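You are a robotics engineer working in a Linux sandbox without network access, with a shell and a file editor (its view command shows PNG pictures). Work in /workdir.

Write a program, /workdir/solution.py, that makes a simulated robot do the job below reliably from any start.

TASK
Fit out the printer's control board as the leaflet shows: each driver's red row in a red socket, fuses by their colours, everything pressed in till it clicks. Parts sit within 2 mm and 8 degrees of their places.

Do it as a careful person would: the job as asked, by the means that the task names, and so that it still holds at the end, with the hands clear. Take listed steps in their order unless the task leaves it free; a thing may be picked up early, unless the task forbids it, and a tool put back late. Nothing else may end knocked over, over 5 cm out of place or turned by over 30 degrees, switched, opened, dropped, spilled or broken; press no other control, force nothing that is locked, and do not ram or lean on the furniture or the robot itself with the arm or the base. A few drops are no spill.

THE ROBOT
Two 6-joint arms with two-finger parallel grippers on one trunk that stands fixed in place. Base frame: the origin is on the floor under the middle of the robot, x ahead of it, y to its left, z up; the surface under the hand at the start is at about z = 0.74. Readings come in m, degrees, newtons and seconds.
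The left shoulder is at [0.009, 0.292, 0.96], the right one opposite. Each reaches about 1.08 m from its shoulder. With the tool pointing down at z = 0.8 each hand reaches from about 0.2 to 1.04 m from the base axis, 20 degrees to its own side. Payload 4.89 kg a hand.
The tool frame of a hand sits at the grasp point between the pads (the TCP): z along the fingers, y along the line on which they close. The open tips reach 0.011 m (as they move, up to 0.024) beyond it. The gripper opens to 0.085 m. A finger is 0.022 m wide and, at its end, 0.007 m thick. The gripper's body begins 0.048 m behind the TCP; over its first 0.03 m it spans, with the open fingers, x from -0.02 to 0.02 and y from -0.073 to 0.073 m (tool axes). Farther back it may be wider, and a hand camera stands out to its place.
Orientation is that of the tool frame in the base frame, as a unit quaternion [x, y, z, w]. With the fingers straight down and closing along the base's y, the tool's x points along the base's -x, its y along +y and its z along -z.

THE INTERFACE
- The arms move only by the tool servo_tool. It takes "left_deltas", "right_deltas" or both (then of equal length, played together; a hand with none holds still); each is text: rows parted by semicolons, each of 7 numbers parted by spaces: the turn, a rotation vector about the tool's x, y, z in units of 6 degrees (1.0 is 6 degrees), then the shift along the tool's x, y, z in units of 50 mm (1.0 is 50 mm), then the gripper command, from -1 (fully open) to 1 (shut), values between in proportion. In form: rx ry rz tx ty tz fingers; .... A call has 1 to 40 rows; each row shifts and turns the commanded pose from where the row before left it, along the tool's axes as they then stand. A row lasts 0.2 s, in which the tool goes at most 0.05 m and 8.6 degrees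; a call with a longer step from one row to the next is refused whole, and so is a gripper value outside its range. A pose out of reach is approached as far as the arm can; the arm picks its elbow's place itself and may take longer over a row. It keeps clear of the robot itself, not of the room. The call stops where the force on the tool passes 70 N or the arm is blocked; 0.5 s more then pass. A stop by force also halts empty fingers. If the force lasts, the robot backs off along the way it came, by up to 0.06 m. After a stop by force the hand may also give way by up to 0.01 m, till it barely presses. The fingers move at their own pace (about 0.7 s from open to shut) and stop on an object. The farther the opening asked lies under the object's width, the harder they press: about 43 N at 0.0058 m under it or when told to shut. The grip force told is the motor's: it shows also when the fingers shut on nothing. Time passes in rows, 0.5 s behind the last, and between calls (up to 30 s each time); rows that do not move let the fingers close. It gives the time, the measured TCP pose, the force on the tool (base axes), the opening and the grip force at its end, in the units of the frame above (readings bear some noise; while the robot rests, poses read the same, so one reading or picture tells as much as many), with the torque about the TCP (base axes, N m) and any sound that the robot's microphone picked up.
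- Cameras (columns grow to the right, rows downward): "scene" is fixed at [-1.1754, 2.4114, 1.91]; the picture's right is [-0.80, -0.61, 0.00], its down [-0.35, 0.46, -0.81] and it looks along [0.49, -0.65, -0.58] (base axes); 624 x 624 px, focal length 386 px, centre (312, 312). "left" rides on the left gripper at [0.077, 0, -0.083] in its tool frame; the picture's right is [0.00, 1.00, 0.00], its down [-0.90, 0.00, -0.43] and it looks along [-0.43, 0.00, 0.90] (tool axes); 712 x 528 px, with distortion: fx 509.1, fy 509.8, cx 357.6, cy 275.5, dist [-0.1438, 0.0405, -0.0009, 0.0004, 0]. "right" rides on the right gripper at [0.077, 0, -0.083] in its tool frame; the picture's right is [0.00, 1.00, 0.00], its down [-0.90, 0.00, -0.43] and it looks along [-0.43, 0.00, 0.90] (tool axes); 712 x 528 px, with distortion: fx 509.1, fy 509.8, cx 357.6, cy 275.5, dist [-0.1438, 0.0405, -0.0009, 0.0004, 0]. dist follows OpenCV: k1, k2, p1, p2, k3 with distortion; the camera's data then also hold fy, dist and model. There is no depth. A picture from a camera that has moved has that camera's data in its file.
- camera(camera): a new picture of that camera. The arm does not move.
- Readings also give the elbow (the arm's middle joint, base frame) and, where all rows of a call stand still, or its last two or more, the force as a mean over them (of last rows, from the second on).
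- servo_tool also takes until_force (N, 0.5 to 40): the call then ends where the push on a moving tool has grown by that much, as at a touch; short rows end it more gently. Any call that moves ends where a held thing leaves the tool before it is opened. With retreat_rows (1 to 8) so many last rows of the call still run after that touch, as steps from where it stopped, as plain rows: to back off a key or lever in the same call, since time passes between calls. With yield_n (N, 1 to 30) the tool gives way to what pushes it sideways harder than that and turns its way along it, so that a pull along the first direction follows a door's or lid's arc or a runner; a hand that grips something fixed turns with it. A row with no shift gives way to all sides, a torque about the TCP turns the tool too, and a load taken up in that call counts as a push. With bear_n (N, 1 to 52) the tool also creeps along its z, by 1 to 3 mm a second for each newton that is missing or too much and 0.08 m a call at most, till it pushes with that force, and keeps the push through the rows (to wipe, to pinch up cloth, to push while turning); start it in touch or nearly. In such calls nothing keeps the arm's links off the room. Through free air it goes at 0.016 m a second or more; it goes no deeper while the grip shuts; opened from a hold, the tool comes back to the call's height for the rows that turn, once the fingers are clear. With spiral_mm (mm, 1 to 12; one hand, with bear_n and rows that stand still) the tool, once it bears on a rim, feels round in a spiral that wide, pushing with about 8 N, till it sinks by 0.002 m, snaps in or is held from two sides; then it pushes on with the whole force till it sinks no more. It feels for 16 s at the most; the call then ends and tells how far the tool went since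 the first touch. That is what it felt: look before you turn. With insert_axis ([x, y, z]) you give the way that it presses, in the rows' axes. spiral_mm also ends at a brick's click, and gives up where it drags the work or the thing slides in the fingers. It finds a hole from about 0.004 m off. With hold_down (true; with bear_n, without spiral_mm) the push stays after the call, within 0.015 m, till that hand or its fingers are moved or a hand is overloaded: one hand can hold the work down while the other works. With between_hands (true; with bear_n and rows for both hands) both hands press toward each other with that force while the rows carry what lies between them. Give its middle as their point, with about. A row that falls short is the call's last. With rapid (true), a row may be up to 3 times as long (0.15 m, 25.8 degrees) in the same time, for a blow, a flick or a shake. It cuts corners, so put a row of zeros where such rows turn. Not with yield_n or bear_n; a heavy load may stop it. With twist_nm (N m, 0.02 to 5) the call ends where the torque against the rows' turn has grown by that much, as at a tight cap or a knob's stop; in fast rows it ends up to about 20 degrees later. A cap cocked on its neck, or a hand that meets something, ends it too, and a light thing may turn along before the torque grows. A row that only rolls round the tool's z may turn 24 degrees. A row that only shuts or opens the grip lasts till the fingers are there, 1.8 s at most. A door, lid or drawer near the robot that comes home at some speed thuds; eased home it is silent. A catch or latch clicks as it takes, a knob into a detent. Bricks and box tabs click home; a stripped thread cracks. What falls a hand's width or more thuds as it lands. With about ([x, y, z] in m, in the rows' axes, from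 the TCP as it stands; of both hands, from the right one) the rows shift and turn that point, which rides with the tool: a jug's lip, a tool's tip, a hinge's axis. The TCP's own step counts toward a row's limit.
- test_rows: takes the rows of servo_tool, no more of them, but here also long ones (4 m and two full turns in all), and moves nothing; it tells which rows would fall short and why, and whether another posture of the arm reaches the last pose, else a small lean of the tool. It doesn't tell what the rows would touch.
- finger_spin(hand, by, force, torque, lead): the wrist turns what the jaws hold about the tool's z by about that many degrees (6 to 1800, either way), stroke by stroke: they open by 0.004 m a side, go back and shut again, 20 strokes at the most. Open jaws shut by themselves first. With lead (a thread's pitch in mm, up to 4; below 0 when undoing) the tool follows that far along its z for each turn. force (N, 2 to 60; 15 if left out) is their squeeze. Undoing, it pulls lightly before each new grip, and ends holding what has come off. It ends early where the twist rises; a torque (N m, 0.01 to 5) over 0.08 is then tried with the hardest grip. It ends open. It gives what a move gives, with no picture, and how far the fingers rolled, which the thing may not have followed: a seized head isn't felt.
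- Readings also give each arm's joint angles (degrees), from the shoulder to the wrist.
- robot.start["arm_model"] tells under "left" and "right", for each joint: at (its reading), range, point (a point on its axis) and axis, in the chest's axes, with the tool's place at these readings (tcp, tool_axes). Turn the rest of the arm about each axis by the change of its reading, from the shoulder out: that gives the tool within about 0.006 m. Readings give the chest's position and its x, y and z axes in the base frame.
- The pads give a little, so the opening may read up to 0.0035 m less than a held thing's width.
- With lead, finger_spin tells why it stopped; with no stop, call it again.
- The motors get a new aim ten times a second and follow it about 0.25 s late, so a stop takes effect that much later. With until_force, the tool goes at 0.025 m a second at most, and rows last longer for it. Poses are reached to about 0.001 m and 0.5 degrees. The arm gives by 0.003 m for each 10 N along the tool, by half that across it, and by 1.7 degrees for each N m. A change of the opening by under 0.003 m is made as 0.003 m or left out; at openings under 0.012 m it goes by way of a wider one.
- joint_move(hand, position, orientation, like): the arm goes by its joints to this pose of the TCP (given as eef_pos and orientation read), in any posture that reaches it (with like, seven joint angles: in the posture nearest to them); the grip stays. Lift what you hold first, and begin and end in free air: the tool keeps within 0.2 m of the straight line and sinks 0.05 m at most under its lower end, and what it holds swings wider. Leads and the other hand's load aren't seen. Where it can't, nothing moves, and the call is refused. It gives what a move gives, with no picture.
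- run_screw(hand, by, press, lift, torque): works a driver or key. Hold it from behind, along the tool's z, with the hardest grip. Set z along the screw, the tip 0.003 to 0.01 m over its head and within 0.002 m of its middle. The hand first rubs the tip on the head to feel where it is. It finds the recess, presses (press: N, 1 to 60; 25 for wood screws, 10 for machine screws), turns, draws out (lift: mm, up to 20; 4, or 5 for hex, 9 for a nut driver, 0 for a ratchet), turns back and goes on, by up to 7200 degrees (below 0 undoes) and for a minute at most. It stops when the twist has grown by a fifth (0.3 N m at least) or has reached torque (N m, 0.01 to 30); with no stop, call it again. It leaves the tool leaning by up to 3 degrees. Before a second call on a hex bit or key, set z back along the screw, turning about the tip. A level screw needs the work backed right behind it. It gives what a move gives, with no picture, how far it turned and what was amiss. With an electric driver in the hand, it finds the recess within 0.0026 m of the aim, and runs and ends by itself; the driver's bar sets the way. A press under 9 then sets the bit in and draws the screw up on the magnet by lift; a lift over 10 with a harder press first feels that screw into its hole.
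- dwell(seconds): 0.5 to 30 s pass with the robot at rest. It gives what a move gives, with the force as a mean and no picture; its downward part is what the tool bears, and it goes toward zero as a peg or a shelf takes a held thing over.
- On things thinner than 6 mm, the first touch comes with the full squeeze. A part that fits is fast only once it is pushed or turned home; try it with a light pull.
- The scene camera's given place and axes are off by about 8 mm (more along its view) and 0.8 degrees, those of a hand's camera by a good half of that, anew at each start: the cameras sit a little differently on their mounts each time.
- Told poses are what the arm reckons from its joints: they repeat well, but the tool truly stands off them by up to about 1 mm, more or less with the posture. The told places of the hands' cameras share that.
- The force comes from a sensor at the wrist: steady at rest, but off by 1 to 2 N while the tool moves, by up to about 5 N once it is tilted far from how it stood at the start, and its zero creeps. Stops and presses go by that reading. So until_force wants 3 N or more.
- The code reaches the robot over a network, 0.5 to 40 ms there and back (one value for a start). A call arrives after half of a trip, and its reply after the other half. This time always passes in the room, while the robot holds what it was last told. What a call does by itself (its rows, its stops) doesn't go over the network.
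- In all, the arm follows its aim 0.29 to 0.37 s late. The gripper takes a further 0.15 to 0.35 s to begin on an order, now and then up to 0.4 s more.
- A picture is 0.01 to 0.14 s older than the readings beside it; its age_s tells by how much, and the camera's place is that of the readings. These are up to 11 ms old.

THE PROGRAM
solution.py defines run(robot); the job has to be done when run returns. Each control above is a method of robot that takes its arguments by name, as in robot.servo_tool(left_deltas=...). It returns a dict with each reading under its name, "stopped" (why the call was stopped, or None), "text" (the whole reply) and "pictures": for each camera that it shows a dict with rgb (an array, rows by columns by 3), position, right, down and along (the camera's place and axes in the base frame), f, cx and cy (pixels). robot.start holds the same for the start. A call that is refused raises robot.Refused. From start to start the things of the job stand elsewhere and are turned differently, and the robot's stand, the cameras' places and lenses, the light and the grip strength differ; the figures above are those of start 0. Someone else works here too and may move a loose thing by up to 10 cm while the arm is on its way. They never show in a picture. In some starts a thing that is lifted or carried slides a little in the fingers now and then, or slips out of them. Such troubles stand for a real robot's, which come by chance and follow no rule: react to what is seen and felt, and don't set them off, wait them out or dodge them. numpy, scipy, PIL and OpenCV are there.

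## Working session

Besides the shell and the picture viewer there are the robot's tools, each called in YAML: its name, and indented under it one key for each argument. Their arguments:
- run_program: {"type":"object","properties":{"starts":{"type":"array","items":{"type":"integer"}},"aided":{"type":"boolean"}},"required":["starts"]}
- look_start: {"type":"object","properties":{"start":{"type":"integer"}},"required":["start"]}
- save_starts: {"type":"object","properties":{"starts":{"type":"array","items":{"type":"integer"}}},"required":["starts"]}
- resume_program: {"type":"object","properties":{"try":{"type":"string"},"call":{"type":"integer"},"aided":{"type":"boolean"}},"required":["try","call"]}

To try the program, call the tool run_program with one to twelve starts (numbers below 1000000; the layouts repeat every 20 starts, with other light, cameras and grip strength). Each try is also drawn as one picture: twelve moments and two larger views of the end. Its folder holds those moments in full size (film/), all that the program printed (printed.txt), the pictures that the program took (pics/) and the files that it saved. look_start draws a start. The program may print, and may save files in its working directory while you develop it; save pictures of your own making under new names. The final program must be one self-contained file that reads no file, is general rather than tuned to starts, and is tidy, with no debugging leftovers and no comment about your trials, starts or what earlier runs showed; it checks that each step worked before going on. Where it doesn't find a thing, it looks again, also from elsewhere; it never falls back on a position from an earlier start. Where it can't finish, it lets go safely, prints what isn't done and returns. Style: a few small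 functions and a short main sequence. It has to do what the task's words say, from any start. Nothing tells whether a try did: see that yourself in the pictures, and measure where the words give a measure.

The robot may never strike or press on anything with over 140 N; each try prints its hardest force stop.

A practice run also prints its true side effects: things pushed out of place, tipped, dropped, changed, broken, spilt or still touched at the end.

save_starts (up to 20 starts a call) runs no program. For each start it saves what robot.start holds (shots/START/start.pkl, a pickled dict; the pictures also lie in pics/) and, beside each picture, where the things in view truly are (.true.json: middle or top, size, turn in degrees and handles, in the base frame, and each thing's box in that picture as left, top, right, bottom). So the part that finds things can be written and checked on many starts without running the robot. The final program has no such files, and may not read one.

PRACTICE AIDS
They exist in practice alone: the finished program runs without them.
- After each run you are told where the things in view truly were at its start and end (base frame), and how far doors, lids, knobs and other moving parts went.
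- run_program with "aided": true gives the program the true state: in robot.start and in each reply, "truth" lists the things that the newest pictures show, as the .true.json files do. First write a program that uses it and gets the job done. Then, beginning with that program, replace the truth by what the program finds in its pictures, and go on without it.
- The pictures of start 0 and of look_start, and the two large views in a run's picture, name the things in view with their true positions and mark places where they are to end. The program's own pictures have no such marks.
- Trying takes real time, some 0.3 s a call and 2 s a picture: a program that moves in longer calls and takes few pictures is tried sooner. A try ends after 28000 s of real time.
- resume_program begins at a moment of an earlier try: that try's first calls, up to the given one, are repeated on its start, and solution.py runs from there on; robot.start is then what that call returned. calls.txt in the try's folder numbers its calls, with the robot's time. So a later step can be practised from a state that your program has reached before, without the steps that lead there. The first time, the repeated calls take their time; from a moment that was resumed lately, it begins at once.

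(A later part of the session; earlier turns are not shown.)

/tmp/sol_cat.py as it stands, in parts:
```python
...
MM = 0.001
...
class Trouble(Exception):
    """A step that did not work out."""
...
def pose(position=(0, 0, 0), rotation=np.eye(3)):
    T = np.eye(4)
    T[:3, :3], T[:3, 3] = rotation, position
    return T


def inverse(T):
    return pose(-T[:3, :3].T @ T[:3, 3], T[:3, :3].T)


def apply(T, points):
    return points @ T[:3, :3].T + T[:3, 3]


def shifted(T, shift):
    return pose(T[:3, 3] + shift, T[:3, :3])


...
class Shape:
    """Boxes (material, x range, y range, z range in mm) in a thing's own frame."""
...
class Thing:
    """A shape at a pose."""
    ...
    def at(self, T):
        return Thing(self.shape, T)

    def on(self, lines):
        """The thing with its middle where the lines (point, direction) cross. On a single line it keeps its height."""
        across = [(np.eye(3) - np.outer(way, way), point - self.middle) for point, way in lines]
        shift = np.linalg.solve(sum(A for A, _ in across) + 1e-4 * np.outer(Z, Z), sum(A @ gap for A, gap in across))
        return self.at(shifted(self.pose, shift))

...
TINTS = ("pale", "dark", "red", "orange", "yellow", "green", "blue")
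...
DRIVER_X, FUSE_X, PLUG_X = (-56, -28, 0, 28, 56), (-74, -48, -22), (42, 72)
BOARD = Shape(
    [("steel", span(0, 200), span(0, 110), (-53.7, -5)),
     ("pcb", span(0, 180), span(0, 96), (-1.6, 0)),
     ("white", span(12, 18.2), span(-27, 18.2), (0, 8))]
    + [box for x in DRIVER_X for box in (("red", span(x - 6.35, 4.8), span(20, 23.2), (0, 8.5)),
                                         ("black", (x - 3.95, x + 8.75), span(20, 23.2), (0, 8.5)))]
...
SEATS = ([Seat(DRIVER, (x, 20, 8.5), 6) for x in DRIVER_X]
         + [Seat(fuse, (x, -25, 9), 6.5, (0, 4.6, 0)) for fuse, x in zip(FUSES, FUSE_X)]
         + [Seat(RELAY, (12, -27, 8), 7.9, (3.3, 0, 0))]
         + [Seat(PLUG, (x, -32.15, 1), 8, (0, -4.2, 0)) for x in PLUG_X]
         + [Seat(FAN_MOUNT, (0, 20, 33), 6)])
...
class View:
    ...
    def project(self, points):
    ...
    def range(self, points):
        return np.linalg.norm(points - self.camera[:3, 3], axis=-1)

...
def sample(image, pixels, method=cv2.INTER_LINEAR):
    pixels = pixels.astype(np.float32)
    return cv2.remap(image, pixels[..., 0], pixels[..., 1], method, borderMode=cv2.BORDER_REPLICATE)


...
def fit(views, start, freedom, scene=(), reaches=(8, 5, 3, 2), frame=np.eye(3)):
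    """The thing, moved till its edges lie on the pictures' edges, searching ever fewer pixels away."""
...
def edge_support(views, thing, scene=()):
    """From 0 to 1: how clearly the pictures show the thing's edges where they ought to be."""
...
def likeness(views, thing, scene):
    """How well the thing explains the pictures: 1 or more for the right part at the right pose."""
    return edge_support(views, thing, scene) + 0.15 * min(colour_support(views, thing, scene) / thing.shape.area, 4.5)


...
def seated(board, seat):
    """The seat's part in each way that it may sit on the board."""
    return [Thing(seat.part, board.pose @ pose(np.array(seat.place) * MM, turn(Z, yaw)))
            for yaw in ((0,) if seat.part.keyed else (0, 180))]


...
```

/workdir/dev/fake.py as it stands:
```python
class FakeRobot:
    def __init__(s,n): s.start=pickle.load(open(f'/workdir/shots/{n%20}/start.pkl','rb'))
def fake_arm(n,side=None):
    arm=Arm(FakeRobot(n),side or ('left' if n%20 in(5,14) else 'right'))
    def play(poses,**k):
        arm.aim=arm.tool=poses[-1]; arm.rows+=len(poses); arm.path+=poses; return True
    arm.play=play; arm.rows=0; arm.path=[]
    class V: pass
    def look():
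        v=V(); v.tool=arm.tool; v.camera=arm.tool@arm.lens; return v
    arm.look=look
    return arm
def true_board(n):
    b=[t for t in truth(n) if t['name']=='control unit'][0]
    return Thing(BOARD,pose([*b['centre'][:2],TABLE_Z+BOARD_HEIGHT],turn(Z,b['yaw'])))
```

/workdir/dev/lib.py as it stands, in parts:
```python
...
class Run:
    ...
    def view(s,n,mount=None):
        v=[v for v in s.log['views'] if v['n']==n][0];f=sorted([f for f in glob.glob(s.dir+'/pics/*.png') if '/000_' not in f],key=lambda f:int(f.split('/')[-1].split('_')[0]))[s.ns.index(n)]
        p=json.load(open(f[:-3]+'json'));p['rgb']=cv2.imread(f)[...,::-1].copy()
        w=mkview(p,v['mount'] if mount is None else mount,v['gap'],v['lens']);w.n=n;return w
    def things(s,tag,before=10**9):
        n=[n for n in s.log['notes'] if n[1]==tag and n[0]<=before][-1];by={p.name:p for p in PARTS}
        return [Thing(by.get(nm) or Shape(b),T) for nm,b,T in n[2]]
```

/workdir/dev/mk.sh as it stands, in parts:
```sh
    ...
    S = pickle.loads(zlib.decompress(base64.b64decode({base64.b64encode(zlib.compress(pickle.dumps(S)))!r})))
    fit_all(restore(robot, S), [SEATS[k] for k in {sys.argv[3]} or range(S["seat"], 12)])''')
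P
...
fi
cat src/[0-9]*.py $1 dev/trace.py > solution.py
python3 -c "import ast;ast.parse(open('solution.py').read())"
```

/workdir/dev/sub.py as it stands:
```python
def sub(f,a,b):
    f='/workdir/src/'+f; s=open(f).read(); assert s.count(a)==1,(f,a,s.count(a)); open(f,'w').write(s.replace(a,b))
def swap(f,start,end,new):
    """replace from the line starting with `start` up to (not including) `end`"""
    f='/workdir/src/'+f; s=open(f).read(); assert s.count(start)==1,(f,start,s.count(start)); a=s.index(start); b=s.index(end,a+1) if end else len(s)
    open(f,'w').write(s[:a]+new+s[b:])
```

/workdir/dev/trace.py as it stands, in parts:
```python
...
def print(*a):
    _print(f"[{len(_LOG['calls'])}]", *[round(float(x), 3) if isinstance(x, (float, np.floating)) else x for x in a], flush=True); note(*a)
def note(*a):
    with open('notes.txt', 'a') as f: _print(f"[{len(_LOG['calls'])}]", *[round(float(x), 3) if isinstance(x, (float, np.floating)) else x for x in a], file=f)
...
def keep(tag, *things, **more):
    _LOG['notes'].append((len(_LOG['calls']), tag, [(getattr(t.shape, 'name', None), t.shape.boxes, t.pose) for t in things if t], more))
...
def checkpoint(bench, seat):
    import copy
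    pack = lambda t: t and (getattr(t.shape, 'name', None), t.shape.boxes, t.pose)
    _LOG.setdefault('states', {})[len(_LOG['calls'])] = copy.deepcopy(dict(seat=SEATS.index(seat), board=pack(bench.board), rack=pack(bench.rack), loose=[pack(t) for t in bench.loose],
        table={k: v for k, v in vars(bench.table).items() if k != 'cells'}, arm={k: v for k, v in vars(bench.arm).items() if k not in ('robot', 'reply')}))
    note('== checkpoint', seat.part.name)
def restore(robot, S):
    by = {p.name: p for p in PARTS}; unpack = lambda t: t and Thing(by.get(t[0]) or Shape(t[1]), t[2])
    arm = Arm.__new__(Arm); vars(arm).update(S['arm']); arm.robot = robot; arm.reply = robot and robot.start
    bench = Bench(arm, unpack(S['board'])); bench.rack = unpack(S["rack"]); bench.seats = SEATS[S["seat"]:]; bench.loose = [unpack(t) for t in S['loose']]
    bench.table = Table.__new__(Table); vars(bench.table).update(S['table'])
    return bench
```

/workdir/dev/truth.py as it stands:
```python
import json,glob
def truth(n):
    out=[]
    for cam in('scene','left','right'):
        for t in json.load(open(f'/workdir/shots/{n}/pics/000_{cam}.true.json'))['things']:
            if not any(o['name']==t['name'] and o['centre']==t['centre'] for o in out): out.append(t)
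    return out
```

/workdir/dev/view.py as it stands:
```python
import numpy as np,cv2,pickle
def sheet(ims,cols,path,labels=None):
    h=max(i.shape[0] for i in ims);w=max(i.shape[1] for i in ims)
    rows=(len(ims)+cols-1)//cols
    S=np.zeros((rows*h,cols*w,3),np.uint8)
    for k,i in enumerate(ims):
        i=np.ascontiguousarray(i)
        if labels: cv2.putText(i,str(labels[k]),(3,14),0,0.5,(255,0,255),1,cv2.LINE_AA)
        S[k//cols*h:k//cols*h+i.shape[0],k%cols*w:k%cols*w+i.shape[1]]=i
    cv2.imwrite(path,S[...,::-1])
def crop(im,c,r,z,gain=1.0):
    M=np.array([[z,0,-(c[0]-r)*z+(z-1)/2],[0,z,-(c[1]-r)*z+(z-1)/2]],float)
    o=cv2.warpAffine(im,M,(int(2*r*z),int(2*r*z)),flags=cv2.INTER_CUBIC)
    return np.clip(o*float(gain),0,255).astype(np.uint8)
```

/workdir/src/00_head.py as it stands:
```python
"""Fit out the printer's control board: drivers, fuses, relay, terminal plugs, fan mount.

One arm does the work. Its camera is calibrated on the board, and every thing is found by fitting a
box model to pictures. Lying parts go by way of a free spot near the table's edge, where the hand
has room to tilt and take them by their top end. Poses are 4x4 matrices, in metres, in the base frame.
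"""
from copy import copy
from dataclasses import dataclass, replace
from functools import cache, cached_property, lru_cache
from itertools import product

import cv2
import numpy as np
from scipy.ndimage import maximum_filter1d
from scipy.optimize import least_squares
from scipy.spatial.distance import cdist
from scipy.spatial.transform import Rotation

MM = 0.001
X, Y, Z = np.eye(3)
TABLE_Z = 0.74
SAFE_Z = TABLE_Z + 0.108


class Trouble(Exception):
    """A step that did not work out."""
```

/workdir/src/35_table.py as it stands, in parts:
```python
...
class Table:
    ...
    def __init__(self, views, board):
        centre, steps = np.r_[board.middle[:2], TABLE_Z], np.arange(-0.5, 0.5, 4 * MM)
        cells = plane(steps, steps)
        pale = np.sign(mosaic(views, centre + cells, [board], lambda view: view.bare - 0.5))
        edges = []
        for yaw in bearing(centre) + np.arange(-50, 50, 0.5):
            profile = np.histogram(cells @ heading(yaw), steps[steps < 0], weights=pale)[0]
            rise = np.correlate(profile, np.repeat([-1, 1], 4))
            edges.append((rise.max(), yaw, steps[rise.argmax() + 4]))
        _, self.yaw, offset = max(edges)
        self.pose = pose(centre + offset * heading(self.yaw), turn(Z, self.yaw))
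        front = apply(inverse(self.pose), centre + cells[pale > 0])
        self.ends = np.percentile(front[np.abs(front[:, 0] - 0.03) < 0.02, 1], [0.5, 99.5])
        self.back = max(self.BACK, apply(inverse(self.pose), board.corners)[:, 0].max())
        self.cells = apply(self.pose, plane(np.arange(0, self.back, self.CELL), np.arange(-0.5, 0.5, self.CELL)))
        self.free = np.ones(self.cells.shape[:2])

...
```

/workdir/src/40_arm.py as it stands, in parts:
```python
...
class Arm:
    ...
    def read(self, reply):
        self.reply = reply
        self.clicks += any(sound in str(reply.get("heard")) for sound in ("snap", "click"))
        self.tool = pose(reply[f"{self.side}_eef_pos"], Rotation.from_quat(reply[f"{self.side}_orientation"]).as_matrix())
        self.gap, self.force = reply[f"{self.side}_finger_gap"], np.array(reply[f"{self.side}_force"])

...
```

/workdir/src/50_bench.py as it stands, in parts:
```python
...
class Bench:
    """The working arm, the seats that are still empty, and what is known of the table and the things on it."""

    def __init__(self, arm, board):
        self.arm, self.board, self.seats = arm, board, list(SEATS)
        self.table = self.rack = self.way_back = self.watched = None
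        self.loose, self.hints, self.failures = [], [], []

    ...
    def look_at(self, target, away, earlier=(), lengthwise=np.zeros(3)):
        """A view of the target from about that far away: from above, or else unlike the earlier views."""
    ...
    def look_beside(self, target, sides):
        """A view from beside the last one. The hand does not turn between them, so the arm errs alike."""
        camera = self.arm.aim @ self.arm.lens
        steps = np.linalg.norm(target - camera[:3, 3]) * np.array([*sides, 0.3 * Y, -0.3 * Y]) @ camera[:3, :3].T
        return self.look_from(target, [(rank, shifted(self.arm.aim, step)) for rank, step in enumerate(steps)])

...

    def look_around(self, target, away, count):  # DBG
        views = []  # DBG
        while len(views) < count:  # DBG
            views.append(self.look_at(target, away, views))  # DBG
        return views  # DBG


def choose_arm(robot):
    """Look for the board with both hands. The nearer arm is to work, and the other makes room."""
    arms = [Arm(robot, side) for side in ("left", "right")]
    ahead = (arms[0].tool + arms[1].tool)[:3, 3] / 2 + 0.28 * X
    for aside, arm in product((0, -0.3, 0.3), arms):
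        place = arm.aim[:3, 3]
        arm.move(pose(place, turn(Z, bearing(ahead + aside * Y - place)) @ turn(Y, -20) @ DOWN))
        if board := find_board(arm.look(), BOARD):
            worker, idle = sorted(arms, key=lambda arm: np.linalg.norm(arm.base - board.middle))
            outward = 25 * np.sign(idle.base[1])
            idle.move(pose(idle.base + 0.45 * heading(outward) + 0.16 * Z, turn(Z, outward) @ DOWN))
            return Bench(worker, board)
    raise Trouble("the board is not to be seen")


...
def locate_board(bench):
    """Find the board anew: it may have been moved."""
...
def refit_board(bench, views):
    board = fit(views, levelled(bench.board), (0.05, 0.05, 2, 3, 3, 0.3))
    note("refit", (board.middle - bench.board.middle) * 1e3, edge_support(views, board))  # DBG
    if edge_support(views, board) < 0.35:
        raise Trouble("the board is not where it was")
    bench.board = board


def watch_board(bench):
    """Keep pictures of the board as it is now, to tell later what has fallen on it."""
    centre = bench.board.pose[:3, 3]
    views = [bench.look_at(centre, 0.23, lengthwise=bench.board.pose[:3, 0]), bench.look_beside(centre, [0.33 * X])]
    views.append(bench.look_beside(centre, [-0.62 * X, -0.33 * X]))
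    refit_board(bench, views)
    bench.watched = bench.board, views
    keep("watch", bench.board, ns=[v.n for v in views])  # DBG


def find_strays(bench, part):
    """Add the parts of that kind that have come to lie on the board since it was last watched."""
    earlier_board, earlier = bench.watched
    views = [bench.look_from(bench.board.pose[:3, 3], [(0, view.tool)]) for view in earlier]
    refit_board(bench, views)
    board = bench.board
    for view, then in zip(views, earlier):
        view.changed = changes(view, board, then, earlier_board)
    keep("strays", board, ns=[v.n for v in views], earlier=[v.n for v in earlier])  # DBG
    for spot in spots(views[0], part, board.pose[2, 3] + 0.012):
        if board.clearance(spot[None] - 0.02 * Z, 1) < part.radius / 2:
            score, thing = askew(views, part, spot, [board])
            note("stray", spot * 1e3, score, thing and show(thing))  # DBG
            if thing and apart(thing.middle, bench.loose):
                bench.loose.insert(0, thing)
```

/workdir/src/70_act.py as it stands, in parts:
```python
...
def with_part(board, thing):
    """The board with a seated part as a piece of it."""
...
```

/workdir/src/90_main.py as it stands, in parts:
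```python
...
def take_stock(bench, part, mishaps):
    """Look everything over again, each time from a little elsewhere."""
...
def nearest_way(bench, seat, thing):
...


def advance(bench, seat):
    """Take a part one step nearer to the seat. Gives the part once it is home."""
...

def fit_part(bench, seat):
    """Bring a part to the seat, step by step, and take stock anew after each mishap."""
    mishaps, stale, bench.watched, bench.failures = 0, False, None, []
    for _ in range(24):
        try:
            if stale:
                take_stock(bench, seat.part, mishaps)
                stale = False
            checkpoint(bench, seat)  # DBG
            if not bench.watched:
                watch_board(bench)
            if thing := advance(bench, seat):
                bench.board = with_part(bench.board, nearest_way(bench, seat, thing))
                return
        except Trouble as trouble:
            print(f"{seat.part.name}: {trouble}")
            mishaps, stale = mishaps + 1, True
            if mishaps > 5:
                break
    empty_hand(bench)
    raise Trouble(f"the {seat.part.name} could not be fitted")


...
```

```bash
cd /workdir && cat > dev/labels.py <<'E'
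exec(open('dev/lib.py').read())
names=['016_start0']+[f'020_start{k}' for k in (2,5,7,9)]+[f'022_start{k}' for k in (21,23,24,26,28,30,31,32,33,34)]+[f'023_start{k}' for k in range(35,40)]
for name in names:
    R=Run(name); n=[n for n in R.log['notes'] if n[1]=='scene'][0][0]
    board=R.things('scene',n)[0]
    views=[R.view(k) for k in R.ns if k<=n][-10:-6]
    def tint(p):
        P=apply(board.pose,(np.array(p)+np.array([(dx,dy,0) for dx in (-1,0,1) for dy in (-2,0,2)]))*MM)
        t=np.concatenate([sample(v.tint,v.project(P)[None],cv2.INTER_NEAREST).ravel() for v in views])
        return TINTS[np.bincount(t).argmax()][:3]
    print(name,[tint((x-5,-42.25,0)) for x in FUSE_X],[tint((x-6.35,20,8.5))+'/'+tint((x+6.35,20,8.5)) for x in DRIVER_X])
E
python3 dev/labels.py
```

```text
016_start0 ['red', 'blu', 'yel'] ['red/dar', 'red/dar', 'red/dar', 'red/dar', 'red/dar']
020_start2 ['red', 'blu', 'yel'] ['red/dar', 'red/dar', 'red/dar', 'red/dar', 'red/dar']
020_start5 ['red', 'blu', 'yel'] ['red/dar', 'red/dar', 'red/dar', 'red/dar', 'red/dar']
020_start7 ['red', 'blu', 'yel'] ['red/dar', 'red/dar', 'red/dar', 'red/dar', 'red/dar']
020_start9 ['red', 'blu', 'yel'] ['red/dar', 'red/dar', 'red/dar', 'red/dar', 'red/dar']
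022_start21 ['red', 'blu', 'yel'] ['red/dar', 'red/dar', 'red/dar', 'red/dar', 'red/dar']
022_start23 ['red', 'blu', 'yel'] ['red/dar', 'red/dar', 'red/dar', 'red/dar', 'red/dar']
022_start24 ['red', 'blu', 'yel'] ['red/dar', 'red/dar', 'red/dar', 'red/dar', 'red/dar']
022_start26 ['red', 'blu', 'yel'] ['red/dar', 'red/dar', 'red/dar', 'red/dar', 'red/dar']
022_start28 ['red', 'blu', 'yel'] ['red/dar', 'red/dar', 'red/dar', 'red/dar', 'red/dar']
022_start30 ['red', 'blu', 'yel'] ['red/dar', 'red/dar', 'red/dar', 'red/dar', 'red/dar']
022_start31 ['red', 'blu', 'yel'] ['red/dar', 'red/dar', 'red/dar', 'red/dar', 'red/dar']
022_start32 ['red', 'blu', 'yel'] ['red/dar', 'red/dar', 'red/dar', 'red/dar', 'red/dar']
022_start33 ['red', 'blu', 'yel'] ['red/dar', 'red/dar', 'red/dar', 'red/dar', 'red/dar']
022_start34 ['red', 'blu', 'yel'] ['red/dar', 'red/dar', 'red/dar', 'red/dar', 'red/dar']
023_start35 ['red', 'blu', 'yel'] ['red/dar', 'red/dar', 'red/dar', 'red/dar', 'red/dar']
023_start36 ['red', 'blu', 'yel'] ['red/dar', 'red/dar', 'red/dar', 'red/dar', 'red/dar']
023_start37 ['red', 'blu', 'yel'] ['red/dar', 'red/dar', 'red/dar', 'red/dar', 'red/dar']
023_start38 ['red', 'blu', 'yel'] ['red/dar', 'red/dar', 'red/dar', 'red/dar', 'red/dar']
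023_start39 ['red', 'blu', 'yel'] ['red/dar', 'red/dar', 'red/dar', 'red/dar', 'red/dar']
```

```bash
cd /workdir && cat > dev/verify.py <<'E'
exec(open('dev/lib.py').read())
for name in sys.argv[1:]:
    R=Run(name); print(name)
    counts=np.cumsum([len(BOARD.boxes)]+[len(s.part.boxes) for s in SEATS]); done=set()
    for nt in R.log['notes']:
        if nt[1]!='watch': continue
        nm,boxes,T=nt[2][0]; k=list(counts).index(len(boxes))-1
        if k in done: continue
        done.add(k); views=[R.view(n) for n in nt[3]['ns']]; out=''
        for kk,tag in ((k,'seated'),(k+1,'empty')):
            if not 0<=kk<12: continue
            seat=SEATS[kk]; board=Thing(Shape(boxes[:counts[kk]]),T); goal=seated(board,seat)[0]
            fits=[fit(views,goal.at(shifted(goal.pose,h*MM*Z)),(1,1,1,.5,.5,2),[board],(4,3,2)) for h in (0,3,6)]
            best=max(fits,key=lambda t:likeness(views,t,[board]))
            out+=f"{tag} {seat.part.name:12} {(best.middle-goal.middle)@T[:3,:3]*1e3} e {edge_support(views,best,[board]):.2f} l {likeness(views,best,[board]):.2f} | ".replace('  ',' ')
        print(' ',out)
E
python3 dev/verify.py 026_start0 026_start9
```

```text
026_start0
  empty driver    [ 1.297 -0.197 2.547] e 0.33 l 0.05 | 
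  seated driver    [0.017 0.023 0.178] e 0.64 l 0.94 | empty driver    [ 0.446 -0.668 -3.07 ] e 0.21 l 0.00 | 
  seated driver    [ 0.477 0.004 -0.322] e 0.65 l 0.95 | empty driver    [ 0.658 -0.836 -2.379] e 0.33 l 0.11 | 
  seated driver    [-0.232 -0.071 0.611] e 0.66 l 0.96 | empty driver    [ 0.008 0.812 -0.82 ] e 0.29 l 0.15 | 
  seated driver    [-0.204 0.087 -0.121] e 0.68 l 0.84 | empty driver    [-0.647 0.056 -1.568] e 0.31 l 0.15 | 
  seated driver    [-0.241 0.071 0.037] e 0.72 l 0.89 | empty red fuse   [0.154 0.237 0.511] e 0.22 l -0.01 | 
  seated red fuse   [-0.401 0.352 0.869] e 0.55 l 0.82 | empty blue fuse  [ 0.146 -0.043 -2.63 ] e 0.23 l 0.09 | 
  seated blue fuse  [ 0.061 -0.049 0.418] e 0.56 l 0.82 | empty yellow fuse [-0.276 -0.124 -2.01 ] e 0.29 l 0.07 | 
  seated yellow fuse [-0.256 -0.593 0.356] e 0.67 l 0.91 | empty relay    [ 1.5  -0.56 -4.327] e 0.28 l 0.01 | 
  seated relay    [-0.463 0.148 2.957] e 0.63 l 0.71 | empty plug     [-0.076 -0.065 4.028] e 0.30 l 0.27 | 
  seated plug     [-0.418 0.166 0.727] e 0.67 l 0.70 | empty plug     [ 0.388 0.855 -1.423] e 0.36 l 0.33 | 
  seated plug     [-0.626 0.066 0.33 ] e 0.71 l 0.73 | empty fan mount  [-0.678 -1.08  2.88 ] e 0.27 l 0.04 | 
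026_start9
  empty driver    [ 0.44  0.967 -0.642] e 0.41 l 0.26 | 
  seated driver    [-0.117 0.314 0.434] e 0.67 l 0.85 | empty driver    [0.501 0.976 0.151] e 0.35 l 0.22 | 
  seated driver    [-0.243 0.265 0.417] e 0.66 l 0.81 | empty driver    [1.287 0.706 3.529] e 0.31 l 0.09 | 
  seated driver    [-0.087 0.275 0.103] e 0.80 l 1.06 | empty driver    [-0.653 0.833 1.347] e 0.28 l 0.05 | 
  seated driver    [0.099 0.273 0.279] e 0.64 l 0.92 | empty driver    [-1.102 -0.025 1.67 ] e 0.30 l 0.07 | 
  seated driver    [0.064 0.249 0.749] e 0.68 l 0.96 | empty red fuse   [ 0.166 -0.246 -0.124] e 0.26 l 0.10 | 
  seated red fuse   [0.16 0.065 1.004] e 0.76 l 0.95 | empty blue fuse  [ 0.494 0.112 -2.781] e 0.30 l 0.24 | 
  seated blue fuse  [-0.207 -0.019 0.24 ] e 0.79 l 0.94 | empty yellow fuse [-0.242 -0.154 -0.096] e 0.36 l 0.26 | 
  seated yellow fuse [0.374 0.302 1.647] e 0.82 l 0.94 | empty relay    [ 1.591 -0.505 3.978] e 0.36 l 0.03 | 
  seated relay    [-0.063 -0.53  1.564] e 0.65 l 0.80 | empty plug     [-0.298 0.248 6.041] e 0.19 l 0.13 | 
  seated plug     [-0.029 0.187 0.376] e 0.69 l 0.71 | empty plug     [-0.547 -0.55  3.932] e 0.18 l 0.12 | 
  seated plug     [-0.121 -0.011 0.396] e 0.67 l 0.69 | empty fan mount  [ 0.536 -0.838 4.409] e 0.16 l -0.07 | 
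```

```bash
cd /workdir && cat > /tmp/ed.py <<'E'
exec(open('dev/sub.py').read())
swap('50_bench.py','def watch_board(bench):','def find_strays','''def view_board(bench):
    """Three views of the whole board, to which it is fitted."""
    centre = bench.board.pose[:3, 3]
    views = [bench.look_at(centre, 0.23, lengthwise=bench.board.pose[:3, 0]), bench.look_beside(centre, [0.33 * X])]
    views.append(bench.look_beside(centre, [-0.62 * X, -0.33 * X]))
    refit_board(bench, views)
    return views


def watch_board(bench, views):
    """Keep these views of the board as it is now, to tell later what has fallen on it."""
    bench.watched = bench.board, views
    keep("watch", bench.board, ns=[v.n for v in views])  # DBG


''')
swap('50_bench.py','    def look_around(self','def choose_arm','\n')
swap('90_main.py','def fit_part(bench, seat):',None,'''def confirm(bench, seat, thing):
    """See that the part is in its seat, and count it as a piece of the board from now on."""
    home = inverse(bench.board.pose) @ nearest_way(bench, seat, thing).pose
    try:
        views = view_board(bench)
    except Trouble:
        locate_board(bench)
        views = view_board(bench)
    thing, scene = thing.at(bench.board.pose @ home), [bench.board]
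    seen = fit(views, thing, (1, 1, 1, 0.5, 0.5, 2), scene, (4, 3, 2))
    note("confirm", likeness(views, seen, scene), (seen.middle - thing.middle) @ bench.board.pose[:3, :3] * 1e3)  # DBG
    if likeness(views, seen, scene) < 0.42:
        raise Trouble("it is not in its seat")
    bench.board = with_part(bench.board, thing)
    watch_board(bench, views)


def fit_part(bench, seat):
    """Bring a part to the seat, step by step, and take stock anew after each mishap."""
    mishaps, stale, bench.failures = 0, False, []
    for _ in range(30):
        try:
            if stale:
                take_stock(bench, seat.part, mishaps)
                stale = False
            checkpoint(bench, seat)  # DBG
            if not bench.watched:
                watch_board(bench, view_board(bench))
            if thing := advance(bench, seat):
                return confirm(bench, seat, thing)
        except Trouble as trouble:
            print(f"{seat.part.name}: {trouble}")
            mishaps, stale = mishaps + 1, True
            if mishaps == 9:
                break
    raise Trouble(f"the {seat.part.name} could not be fitted")


def insist(step, *arguments):
    """Do a step, in up to three attempts."""
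    for _ in range(2):
        with suppress(Trouble):
            return step(*arguments)
    return step(*arguments)


def fit_all(bench):
    try:
        while bench.seats:
            fit_part(bench, bench.seats[0])
            bench.seats.pop(0)
    finally:
        insist(empty_hand, bench)


def run(robot):
    seats = list(SEATS)
    try:
        bench = choose_arm(robot, seats)
        for step in (find_table, calibrate, survey, fit_all):
            insist(step, bench) if step is not fit_all else step(bench)
        print("All parts have clicked into their seats.")
    except Trouble as trouble:
        print(f"Stopped: {trouble}. Not fitted: {', '.join(seat.part.name for seat in seats)}.")
''')
E
python3 /tmp/ed.py; grep -n "look_around" -r src dev/*.py | head
```

```text
dev/x1.py:18:    bench.look_around(apply(bench.board.pose, np.array([-0.048, -0.025, 0.012])), 0.27, 1)
```

```bash
cd /workdir && cat > /tmp/ed.py <<'E'
exec(open('dev/sub.py').read())
sub('90_main.py','''        for step in (find_table, calibrate, survey, fit_all):
            insist(step, bench) if step is not fit_all else step(bench)
''','''        for step in (find_table, calibrate, survey):
            insist(step, bench)
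        fit_all(bench)
''')
sub('90_main.py','''def fit_all(bench):
''','''def fit_all(bench):
    """Fill the seats in their order. However that ends, the hand ends empty and clear."""
''')
sub('00_head.py','from copy import copy\n','from contextlib import suppress\nfrom copy import copy\n')
sub('50_bench.py','''    def __init__(self, arm, board):
        self.arm, self.board, self.seats = arm, board, list(SEATS)''','''    def __init__(self, arm, board, seats):
        self.arm, self.board, self.seats = arm, board, seats''')
sub('50_bench.py','def choose_arm(robot):','def choose_arm(robot, seats):')
sub('50_bench.py','return Bench(worker, board)','return Bench(worker, board, seats)')
sub('35_table.py','''        self.ends = np.percentile(front[np.abs(front[:, 0] - 0.03) < 0.02, 1], [0.5, 99.5])
''','''        front = front[np.abs(front[:, 0] - 0.03) < 0.02]
        if len(front) < 100:
            raise Trouble("the table's edge is not to be seen")
        self.ends = np.percentile(front[:, 1], [0.5, 99.5])
''')
s=open('dev/trace.py').read()
s=s.replace("bench = Bench(arm, unpack(S['board'])); bench.rack = unpack(S[\"rack\"]); bench.seats = SEATS[S[\"seat\"]:];","bench = Bench(arm, unpack(S['board']), SEATS[S['seat']:]); bench.rack = unpack(S['rack']);")
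open('dev/trace.py','w').write(s)
s=open('dev/mk.sh').read()
s=s.replace('''    fit_all(restore(robot, S), [SEATS[k] for k in {sys.argv[3]} or range(S["seat"], 12)])''','''    bench = restore(robot, S); bench.seats = [SEATS[k] for k in {sys.argv[3]} or range(S["seat"], 12)]
    fit_all(bench)''')
open('dev/mk.sh','w').write(s)
E
python3 /tmp/ed.py; grep -n "Bench(" dev/*.py; sed -n 60,72p src/50_bench.py; dev/mk.sh; python3 -m pyflakes solution.py 2>/dev/null | head
```

```text
dev/plantest.py:4:    b=Bench(fake_arm(n),Thing(BOARD,bp)); b.rack=Thing(RACK,rp); b.loose=[Thing(by[k],T) for k,T in loose]
dev/trace.py:44:    bench = Bench(arm, unpack(S['board']), SEATS[S['seat']:]); bench.rack = unpack(S['rack']); bench.loose = [unpack(t) for t in S['loose']]
            if all(arm.reaches(P, 0) for P in path):
                break
        path = [P for A, B in zip([arm.aim] + path, path) for P in arm.between(A, B, 0.02 if arm.held else 0.03)]
        if not arm.play(path):
            raise Trouble(f"the way was blocked: {arm.reply['stopped']}")

    def look_from(self, target, options):
        """A view from the cheapest of the (cost, pose) options that the hand can take, if possible a clear one."""
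        arm, around = self.arm, target + 0.012 * np.array([X, -X, Y, -Y])

        def hidden(T):
            eye = apply(T, arm.lens[:3, 3])
            return target[2] < TABLE_Z + 0.03 and self.board.cast(eye, unit(around - eye))[1].any()
```

```bash
cd /workdir && sed -i 's/Bench(fake_arm(n),Thing(BOARD,bp))/Bench(fake_arm(n),Thing(BOARD,bp),list(SEATS))/' dev/plantest.py && cp -r src bak/src_028
```

```text
(no output)
```

run_program:
  starts: [25,34,21,32,2,16]
  aided: true

```text
start 25: the program ran to its end; ended at 1959 s after 862 calls; force stops 0; side effects: none; picture: runs/028_start25/film.png
truly, at the start (base frame, m): control unit middle [0.684, 0.521, 0.786], turned 96.0 degrees; stepper driver middle [0.558, 0.428, 0.747], turned -113.0 degrees; stepper driver middle [0.42, 0.495, 0.747], turned 52.0 degrees; stepper driver middle [0.523, 0.598, 0.747], turned 34.0 degrees; stepper driver middle [0.457, 0.642, 0.747], turned -99.0 degrees; stepper driver middle [0.596, 0.67, 0.747], turned 88.0 degrees; red fuse middle [0.863, 0.464, 0.742], turned -43.0 degrees; blue fuse middle [0.74, 0.36, 0.745], turned -131.0 degrees; yellow fuse middle [0.842, 0.345, 0.742], turned -135.0 degrees; relay middle [0.924, 0.295, 0.748], turned -88.0 degrees; terminal plug middle [0.631, 0.363, 0.746], turned 172.0 degrees; fan mount middle [0.528, 0.363, 0.747], turned 145.0 degrees; red tape gun middle [0.394, 0.76, 0.769], turned 55.0 degrees
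truly, at the end (base frame, m): control unit middle [0.684, 0.521, 0.786], turned 96.0 degrees; red fuse middle [0.717, 0.45, 0.805], turned 96.0 degrees; blue fuse middle [0.714, 0.476, 0.805], turned 96.0 degrees; yellow fuse middle [0.711, 0.502, 0.805], turned 96.0 degrees; relay middle [0.71, 0.536, 0.81], turned 95.0 degrees; terminal plug middle [0.712, 0.566, 0.805], turned 95.0 degrees; terminal plug middle [0.708, 0.596, 0.805], turned 95.0 degrees; fan mount middle [0.664, 0.519, 0.833], turned 96.0 degrees; motor shaft middle [0.432, -0.805, 0.809], turned to -0.0 degrees (shut 0.0, open 360.0); fuse rack middle [0.758, 0.376, 0.745], turned -45.0 degrees; double gear middle [0.566, -0.651, 0.751], turned -135.0 degrees; double gear middle [0.502, -0.714, 0.751], turned -135.0 degrees; gearbox frame middle [0.392, -0.845, 0.8], turned -135.0 degrees; output gear middle [0.566, -0.778, 0.76], turned -135.0 degrees
truly, parts that move: shipping carton right bottom flap turns from 90 (shut) to 0 (open) degrees: -0 at the start, -0 to -0 on the way, -0 at the end; shipping carton right wall turns from 90 (shut) to 0 (open) degrees: 2 at the start, 2 to 2 on the way, 2 at the end; shipping carton back bottom flap turns from 90 (shut) to 0 (open) degrees: 0 at the start, 0 to 0 on the way, 0 at the end; shipping carton back wall turns from 90 (shut) to 0 (open) degrees: 178 at the start, 178 to 178 on the way, 178 at the end; shipping carton right top flap turns from 90 (shut) to 0 (open) degrees: -0 at the start, -0 to -0 on the way, -0 at the end; shipping carton back top flap turns from 90 (shut) to 0 (open) degrees: 0 at the start, 0 to 0 on the way, 0 at the end; motor shaft turns from 0 (shut) to 360 (open) degrees: -0 at the start, -0 to -0 on the way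, -0 at the end
[757] fan mount: the board is not to be seen
[770] fan mount: the board is not to be seen
[783] fan mount: the board is not to be seen
[796] fan mount: the board is not to be seen
[809] fan mount: the board is not to be seen
[822] fan mount: the board is not to be seen
[835] fan mount: the board is not to be seen
[848] fan mount: the board is not to be seen
[861] fan mount: the board is not to be seen
[862] Stopped: the fan mount could not be fitted. Not fitted: fan mount.
[862] cpu 425.184

start 34: the program ran to its end; ended at 2553 s after 1180 calls; force stops 0; side effects: none; picture: runs/028_start34/film.png
truly, at the start (base frame, m): control unit middle [0.717, 0.554, 0.786], turned -42.0 degrees; stepper driver middle [0.544, 0.59, 0.747], turned 27.0 degrees; stepper driver middle [0.488, 0.564, 0.747], turned -114.0 degrees; stepper driver middle [0.522, 0.637, 0.751], turned -71.0 degrees; stepper driver middle [0.733, 0.68, 0.747], turned 49.0 degrees; blue fuse middle [0.846, 0.277, 0.742], turned -61.0 degrees; yellow fuse middle [0.753, 0.313, 0.742], turned 123.0 degrees; relay middle [0.542, 0.396, 0.748], turned 158.0 degrees; terminal plug middle [0.927, 0.306, 0.746], turned 1.0 degrees; fan mount middle [0.638, 0.445, 0.747], turned -62.0 degrees; red tape gun middle [0.429, 0.795, 0.769], turned 55.0 degrees
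truly, at the end (base frame, m): control unit middle [0.717, 0.554, 0.786], turned -42.0 degrees; red fuse middle [0.645, 0.585, 0.805], turned 138.0 degrees; blue fuse middle [0.665, 0.568, 0.805], turned -42.0 degrees; yellow fuse middle [0.684, 0.551, 0.805], turned -42.0 degrees; relay middle [0.708, 0.526, 0.81], turned 139.0 degrees; terminal plug middle [0.749, 0.482, 0.805], turned -41.0 degrees; terminal plug middle [0.727, 0.502, 0.805], turned -41.0 degrees; fan mount middle [0.73, 0.569, 0.833], turned 138.0 degrees; fuse rack middle [0.793, 0.411, 0.745], turned -45.0 degrees; control board leaflet middle [0.97, 0.667, 0.873], turned -39.0 degrees; motor shaft middle [0.467, -0.77, 0.809], turned to -0.0 degrees (shut 0.0, open 360.0); double gear middle [0.537, -0.679, 0.751], turned -135.0 degrees; gearbox frame middle [0.428, -0.81, 0.8], turned -135.0 degrees; double gear middle [0.601, -0.615, 0.751], turned -135.0 degrees; output gear middle [0.601, -0.743, 0.76], turned -135.0 degrees
truly, parts that move: shipping carton right bottom flap turns from 90 (shut) to 0 (open) degrees: -0 at the start, -0 to -0 on the way, -0 at the end; shipping carton back bottom flap turns from 90 (shut) to 0 (open) degrees: 0 at the start, 0 to 0 on the way, 0 at the end; shipping carton right wall turns from 90 (shut) to 0 (open) degrees: 2 at the start, 2 to 2 on the way, 2 at the end; shipping carton back wall turns from 90 (shut) to 0 (open) degrees: 178 at the start, 178 to 178 on the way, 178 at the end; shipping carton right top flap turns from 90 (shut) to 0 (open) degrees: -0 at the start, -0 to -0 on the way, -0 at the end; shipping carton back top flap turns from 90 (shut) to 0 (open) degrees: 0 at the start, 0 to 0 on the way, 0 at the end; motor shaft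 turns from 0 (shut) to 360 (open) degrees: -0 at the start, -0 to -0 on the way, -0 at the end
[466] yellow fuse: it is not in the fingers
[811] fan mount: the board is not where it was
[857] fan mount: the board is not where it was
[903] fan mount: the board is not where it was
[949] fan mount: the board is not where it was
[995] fan mount: the board is not where it was
[1041] fan mount: the board is not where it was
[1087] fan mount: the board is not where it was
[1133] fan mount: the board is not where it was
[1179] fan mount: the board is not where it was
[1180] Stopped: the fan mount could not be fitted. Not fitted: fan mount.
[1180] cpu 558.106

start 21: the program ran to its end; ended at 2219 s after 924 calls; force stops 0; side effects: none; picture: runs/028_start21/film.png
truly, at the start (base frame, m): control unit middle [0.904, -0.174, 0.786], turned 96.0 degrees; stepper driver middle [0.907, -0.023, 0.747], turned 87.0 degrees; stepper driver middle [0.72, 0.062, 0.751], turned 81.0 degrees; stepper driver middle [0.852, 0.003, 0.751], turned -93.0 degrees; stepper driver middle [0.946, 0.026, 0.747], turned 141.0 degrees; stepper driver middle [0.971, -0.04, 0.747], turned -21.0 degrees; red fuse middle [0.927, -0.402, 0.742], turned 27.0 degrees; blue fuse middle [0.706, -0.165, 0.742], turned -59.0 degrees; yellow fuse middle [0.818, -0.417, 0.742], turned -128.0 degrees; relay middle [0.687, -0.334, 0.748], turned 160.0 degrees; terminal plug middle [0.722, -0.236, 0.746], turned -165.0 degrees; terminal plug middle [0.757, -0.373, 0.746], turned 158.0 degrees; fan mount middle [0.765, -0.115, 0.747], turned -86.0 degrees
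truly, at the end (base frame, m): control unit middle [0.904, -0.174, 0.786], turned 97.0 degrees; stepper driver middle [0.884, -0.176, 0.807], turned 97.0 degrees; stepper driver middle [0.891, -0.232, 0.807], turned 96.0 degrees; stepper driver middle [0.887, -0.204, 0.807], turned 97.0 degrees; stepper driver middle [0.881, -0.149, 0.807], turned 96.0 degrees; stepper driver middle [0.878, -0.121, 0.807], turned 97.0 degrees; red fuse middle [0.938, -0.245, 0.805], turned -83.0 degrees; blue fuse middle [0.935, -0.219, 0.805], turned 97.0 degrees; yellow fuse middle [0.932, -0.193, 0.805], turned -83.0 degrees; relay middle [0.93, -0.159, 0.81], turned 97.0 degrees; terminal plug middle [0.932, -0.128, 0.805], turned 96.0 degrees; terminal plug middle [0.928, -0.099, 0.805], turned 96.0 degrees; fan mount middle [0.884, -0.176, 0.833], turned 97.0 degrees; fuse rack middle [0.852, -0.32, 0.745], turned -90.0 degrees; control board leaflet middle [1.148, -0.221, 0.873], turned -79.0 degrees
truly, parts that move: shipping carton back bottom flap turns from 90 (shut) to 0 (open) degrees: 0 at the start, 0 to 0 on the way, 0 at the end; shipping carton back wall turns from 90 (shut) to 0 (open) degrees: 178 at the start, 178 to 178 on the way, 178 at the end; shipping carton right bottom flap turns from 90 (shut) to 0 (open) degrees: -0 at the start, -0 to -0 on the way, -0 at the end; shipping carton right wall turns from 90 (shut) to 0 (open) degrees: 2 at the start, 2 to 2 on the way, 2 at the end; shipping carton back top flap turns from 90 (shut) to 0 (open) degrees: 0 at the start, 0 to 0 on the way, 0 at the end; shipping carton right top flap turns from 90 (shut) to 0 (open) degrees: -0 at the start, -0 to -0 on the way, -0 at the end
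[357] red fuse: it is not in the fingers
[819] fan mount: the board is not to be seen
[832] fan mount: the board is not to be seen
[845] fan mount: the board is not to be seen
[858] fan mount: the board is not to be seen
[871] fan mount: the board is not to be seen
[884] fan mount: the board is not to be seen
[897] fan mount: the board is not to be seen
[910] fan mount: the board is not to be seen
[923] fan mount: the board is not to be seen
[924] Stopped: the fan mount could not be fitted. Not fitted: fan mount.
[924] cpu 444.411

start 32: the program ran to its end; ended at 3126 s after 1352 calls; force stops 0; side effects: none; picture: runs/028_start32/film.png
truly, at the start (base frame, m): control unit middle [0.867, -0.185, 0.786], turned 175.0 degrees; stepper driver middle [0.67, 0.022, 0.747], turned 38.0 degrees; stepper driver middle [0.708, -0.062, 0.747], turned -107.0 degrees; stepper driver middle [0.758, -0.028, 0.747], turned -119.0 degrees; stepper driver middle [0.97, 0.046, 0.747], turned 86.0 degrees; stepper driver middle [0.8, 0.06, 0.747], turned 50.0 degrees; red fuse middle [0.943, -0.292, 0.742], turned 12.0 degrees; blue fuse middle [0.745, -0.41, 0.742], turned 76.0 degrees; yellow fuse middle [0.812, -0.382, 0.742], turned -87.0 degrees; relay middle [0.701, -0.473, 0.748], turned -87.0 degrees; terminal plug middle [0.734, -0.378, 0.746], turned 84.0 degrees; terminal plug middle [0.797, -0.442, 0.746], turned 127.0 degrees; fan mount middle [0.682, -0.193, 0.747], turned 120.0 degrees; fuse rack middle [0.802, -0.32, 0.745], turned -90.0 degrees
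truly, at the end (base frame, m): control unit middle [0.866, -0.186, 0.786], turned 174.0 degrees; stepper driver middle [0.92, -0.211, 0.807], turned 174.0 degrees; stepper driver middle [0.892, -0.209, 0.807], turned 174.0 degrees; stepper driver middle [0.864, -0.206, 0.807], turned 174.0 degrees; stepper driver middle [0.809, -0.2, 0.807], turned 174.0 degrees; stepper driver middle [0.837, -0.203, 0.807], turned 174.0 degrees; red fuse middle [0.943, -0.168, 0.805], turned 174.0 degrees; blue fuse middle [0.917, -0.166, 0.805], turned 174.0 degrees; yellow fuse middle [0.891, -0.163, 0.805], turned 174.0 degrees; relay middle [0.857, -0.158, 0.81], turned 174.0 degrees; terminal plug middle [0.828, -0.15, 0.805], turned 174.0 degrees; terminal plug middle [0.798, -0.147, 0.805], turned 174.0 degrees; fan mount middle [0.864, -0.206, 0.833], turned 175.0 degrees; fuse rack middle [0.802, -0.32, 0.745], turned -90.0 degrees; control board leaflet middle [1.115, -0.219, 0.873], turned -91.0 degrees; shipping carton left bottom flap middle [0.7, 0.625, 0.748], turned to 0.0 degrees (shut 90.0, open 0.0)
truly, parts that move: shipping carton left bottom flap turns from 90 (shut) to 0 (open) degrees: 0 at the start, 0 to 0 on the way, 0 at the end; shipping carton front bottom flap turns from 90 (shut) to 0 (open) degrees: 0 at the start, 0 to 0 on the way, 0 at the end; shipping carton back bottom flap turns from 90 (shut) to 0 (open) degrees: 0 at the start, 0 to 0 on the way, 0 at the end; shipping carton back wall turns from 90 (shut) to 0 (open) degrees: 178 at the start, 178 to 178 on the way, 178 at the end; shipping carton right bottom flap turns from 90 (shut) to 0 (open) degrees: -0 at the start, -0 to -0 on the way, -0 at the end; shipping carton right wall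 turns from 90 (shut) to 0 (open) degrees: 2 at the start, 2 to 2 on the way, 2 at the end; shipping carton back top flap turns from 90 (shut) to 0 (open) degrees: 0 at the start, 0 to 0 on the way, 0 at the end; shipping carton right top flap turns from 90 (shut) to 0 (open) degrees: -0 at the start, -0 to -0 on the way, -0 at the end
[115] driver: it is not in the fingers
[482] driver: it does not go in
[573] red fuse: it is not in the fingers
[743] blue fuse: it does not click
[1105] plug: it does not click
[1247] fan mount: the board is not to be seen
[1260] fan mount: the board is not to be seen
[1273] fan mount: the board is not to be seen
[1286] fan mount: the board is not to be seen
[1299] fan mount: the board is not to be seen
[1312] fan mount: the board is not to be seen
[1325] fan mount: the board is not to be seen
[1338] fan mount: the board is not to be seen
[1351] fan mount: the board is not to be seen
[1352] Stopped: the fan mount could not be fitted. Not fitted: fan mount.
[1352] cpu 727.335

start 2: the program ran to its end; ended at 2110 s after 889 calls; force stops 0; side effects: none; picture: runs/028_start2/film.png
truly, at the start (base frame, m): control unit middle [0.832, -0.26, 0.786], turned -90.0 degrees; stepper driver middle [0.733, -0.242, 0.747], turned 122.0 degrees; stepper driver middle [0.67, -0.104, 0.747], turned 142.0 degrees; stepper driver middle [0.737, -0.165, 0.747], turned 76.0 degrees; stepper driver middle [0.707, -0.023, 0.751], turned -27.0 degrees; stepper driver middle [0.918, -0.125, 0.747], turned -161.0 degrees; red fuse middle [0.845, -0.526, 0.742], turned -109.0 degrees; blue fuse middle [0.694, -0.37, 0.742], turned -70.0 degrees; yellow fuse middle [0.759, -0.491, 0.742], turned 128.0 degrees; relay middle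 [0.934, -0.22, 0.748], turned 20.0 degrees; terminal plug middle [0.94, -0.361, 0.746], turned -29.0 degrees; terminal plug middle [0.778, -0.613, 0.746], turned -130.0 degrees; fan mount middle [0.67, -0.24, 0.747], turned -83.0 degrees; fuse rack middle [0.802, -0.42, 0.745], turned -90.0 degrees
truly, at the end (base frame, m): control unit middle [0.832, -0.26, 0.786], turned -90.0 degrees; stepper driver middle [0.852, -0.26, 0.807], turned -90.0 degrees; stepper driver middle [0.852, -0.204, 0.807], turned -90.0 degrees; stepper driver middle [0.852, -0.288, 0.807], turned -90.0 degrees; stepper driver middle [0.852, -0.232, 0.807], turned -90.0 degrees; stepper driver middle [0.852, -0.316, 0.807], turned -90.0 degrees; red fuse middle [0.807, -0.186, 0.805], turned 90.0 degrees; blue fuse middle [0.807, -0.212, 0.805], turned -90.0 degrees; yellow fuse middle [0.807, -0.238, 0.805], turned -90.0 degrees; relay middle [0.805, -0.272, 0.81], turned -90.0 degrees; terminal plug middle [0.8, -0.332, 0.805], turned -90.0 degrees; terminal plug middle [0.8, -0.302, 0.805], turned -90.0 degrees; fan mount middle [0.852, -0.26, 0.833], turned -90.0 degrees; fuse rack middle [0.802, -0.42, 0.745], turned -90.0 degrees; control board leaflet middle [1.098, -0.353, 0.873], turned -87.0 degrees; shipping carton left bottom flap middle [0.7, 0.525, 0.748], turned to 0.0 degrees (shut 90.0, open 0.0)
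truly, parts that move: shipping carton left bottom flap turns from 90 (shut) to 0 (open) degrees: 0 at the start, 0 to 0 on the way, 0 at the end; shipping carton right bottom flap turns from 90 (shut) to 0 (open) degrees: -0 at the start, -0 to -0 on the way, -0 at the end; shipping carton right wall turns from 90 (shut) to 0 (open) degrees: 2 at the start, 2 to 2 on the way, 2 at the end; shipping carton back bottom flap turns from 90 (shut) to 0 (open) degrees: 0 at the start, 0 to 0 on the way, 0 at the end; shipping carton back wall turns from 90 (shut) to 0 (open) degrees: 178 at the start, 178 to 178 on the way, 178 at the end; shipping carton right top flap turns from 90 (shut) to 0 (open) degrees: -0 at the start, -0 to -0 on the way, -0 at the end; shipping carton back top flap turns from 90 (shut) to 0 (open) degrees: 0 at the start, 0 to 0 on the way, 0 at the end
[207] driver: it is not in the fingers
[784] fan mount: the board is not to be seen
[797] fan mount: the board is not to be seen
[810] fan mount: the board is not to be seen
[823] fan mount: the board is not to be seen
[836] fan mount: the board is not to be seen
[849] fan mount: the board is not to be seen
[862] fan mount: the board is not to be seen
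[875] fan mount: the board is not to be seen
[888] fan mount: the board is not to be seen
[889] Stopped: the fan mount could not be fitted. Not fitted: fan mount.
[889] cpu 485.01

start 16: the program ran to its end; ended at 2200 s after 933 calls; force stops 0; side effects: none; picture: runs/028_start16/film.png
truly, at the start (base frame, m): control unit middle [0.829, -0.26, 0.786], turned -167.0 degrees; stepper driver middle [0.687, -0.096, 0.747], turned -36.0 degrees; stepper driver middle [0.823, -0.047, 0.747], turned 62.0 degrees; stepper driver middle [0.855, -0.103, 0.747], turned 9.0 degrees; stepper driver middle [0.758, -0.024, 0.747], turned -49.0 degrees; stepper driver middle [0.911, -0.153, 0.747], turned 28.0 degrees; red fuse middle [0.979, -0.516, 0.742], turned -29.0 degrees; blue fuse middle [0.769, -0.357, 0.742], turned 60.0 degrees; yellow fuse middle [0.81, -0.492, 0.742], turned 53.0 degrees; relay middle [0.93, -0.411, 0.748], turned 170.0 degrees; terminal plug middle [0.646, -0.482, 0.746], turned -68.0 degrees; terminal plug middle [0.856, -0.5, 0.746], turned -122.0 degrees; fan mount middle [0.646, -0.256, 0.747], turned 110.0 degrees; red tape gun middle [0.816, 0.109, 0.769], turned 10.0 degrees
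truly, at the end (base frame, m): control unit middle [0.829, -0.26, 0.786], turned -167.0 degrees; stepper driver middle [0.888, -0.267, 0.807], turned -167.0 degrees; stepper driver middle [0.834, -0.279, 0.807], turned -167.0 degrees; stepper driver middle [0.806, -0.286, 0.807], turned -167.0 degrees; stepper driver middle [0.861, -0.273, 0.807], turned -167.0 degrees; stepper driver middle [0.779, -0.292, 0.807], turned -167.0 degrees; red fuse middle [0.896, -0.219, 0.805], turned -167.0 degrees; blue fuse middle [0.87, -0.225, 0.805], turned -167.0 degrees; yellow fuse middle [0.845, -0.231, 0.805], turned -167.0 degrees; relay middle [0.811, -0.236, 0.81], turned 13.0 degrees; terminal plug middle [0.781, -0.238, 0.805], turned -166.0 degrees; terminal plug middle [0.752, -0.244, 0.806], turned -167.0 degrees; fan mount middle [0.834, -0.279, 0.833], turned 13.0 degrees; fuse rack middle [0.802, -0.42, 0.745], turned -90.0 degrees; control board leaflet middle [1.106, -0.283, 0.873], turned -90.0 degrees
truly, parts that move: shipping carton right bottom flap turns from 90 (shut) to 0 (open) degrees: -0 at the start, -0 to -0 on the way, -0 at the end; shipping carton right wall turns from 90 (shut) to 0 (open) degrees: 2 at the start, 2 to 2 on the way, 2 at the end; shipping carton right top flap turns from 90 (shut) to 0 (open) degrees: -0 at the start, -0 to -0 on the way, -0 at the end
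[804] fan mount: the board is not where it was
[820] fan mount: the board is not where it was
[836] fan mount: the board is not where it was
[852] fan mount: the board is not where it was
[868] fan mount: the board is not where it was
[884] fan mount: the board is not where it was
[900] fan mount: the board is not where it was
[916] fan mount: the board is not where it was
[932] fan mount: the board is not where it was
[933] Stopped: the fan mount could not be fitted. Not fitted: fan mount.
[933] cpu 428.055
```

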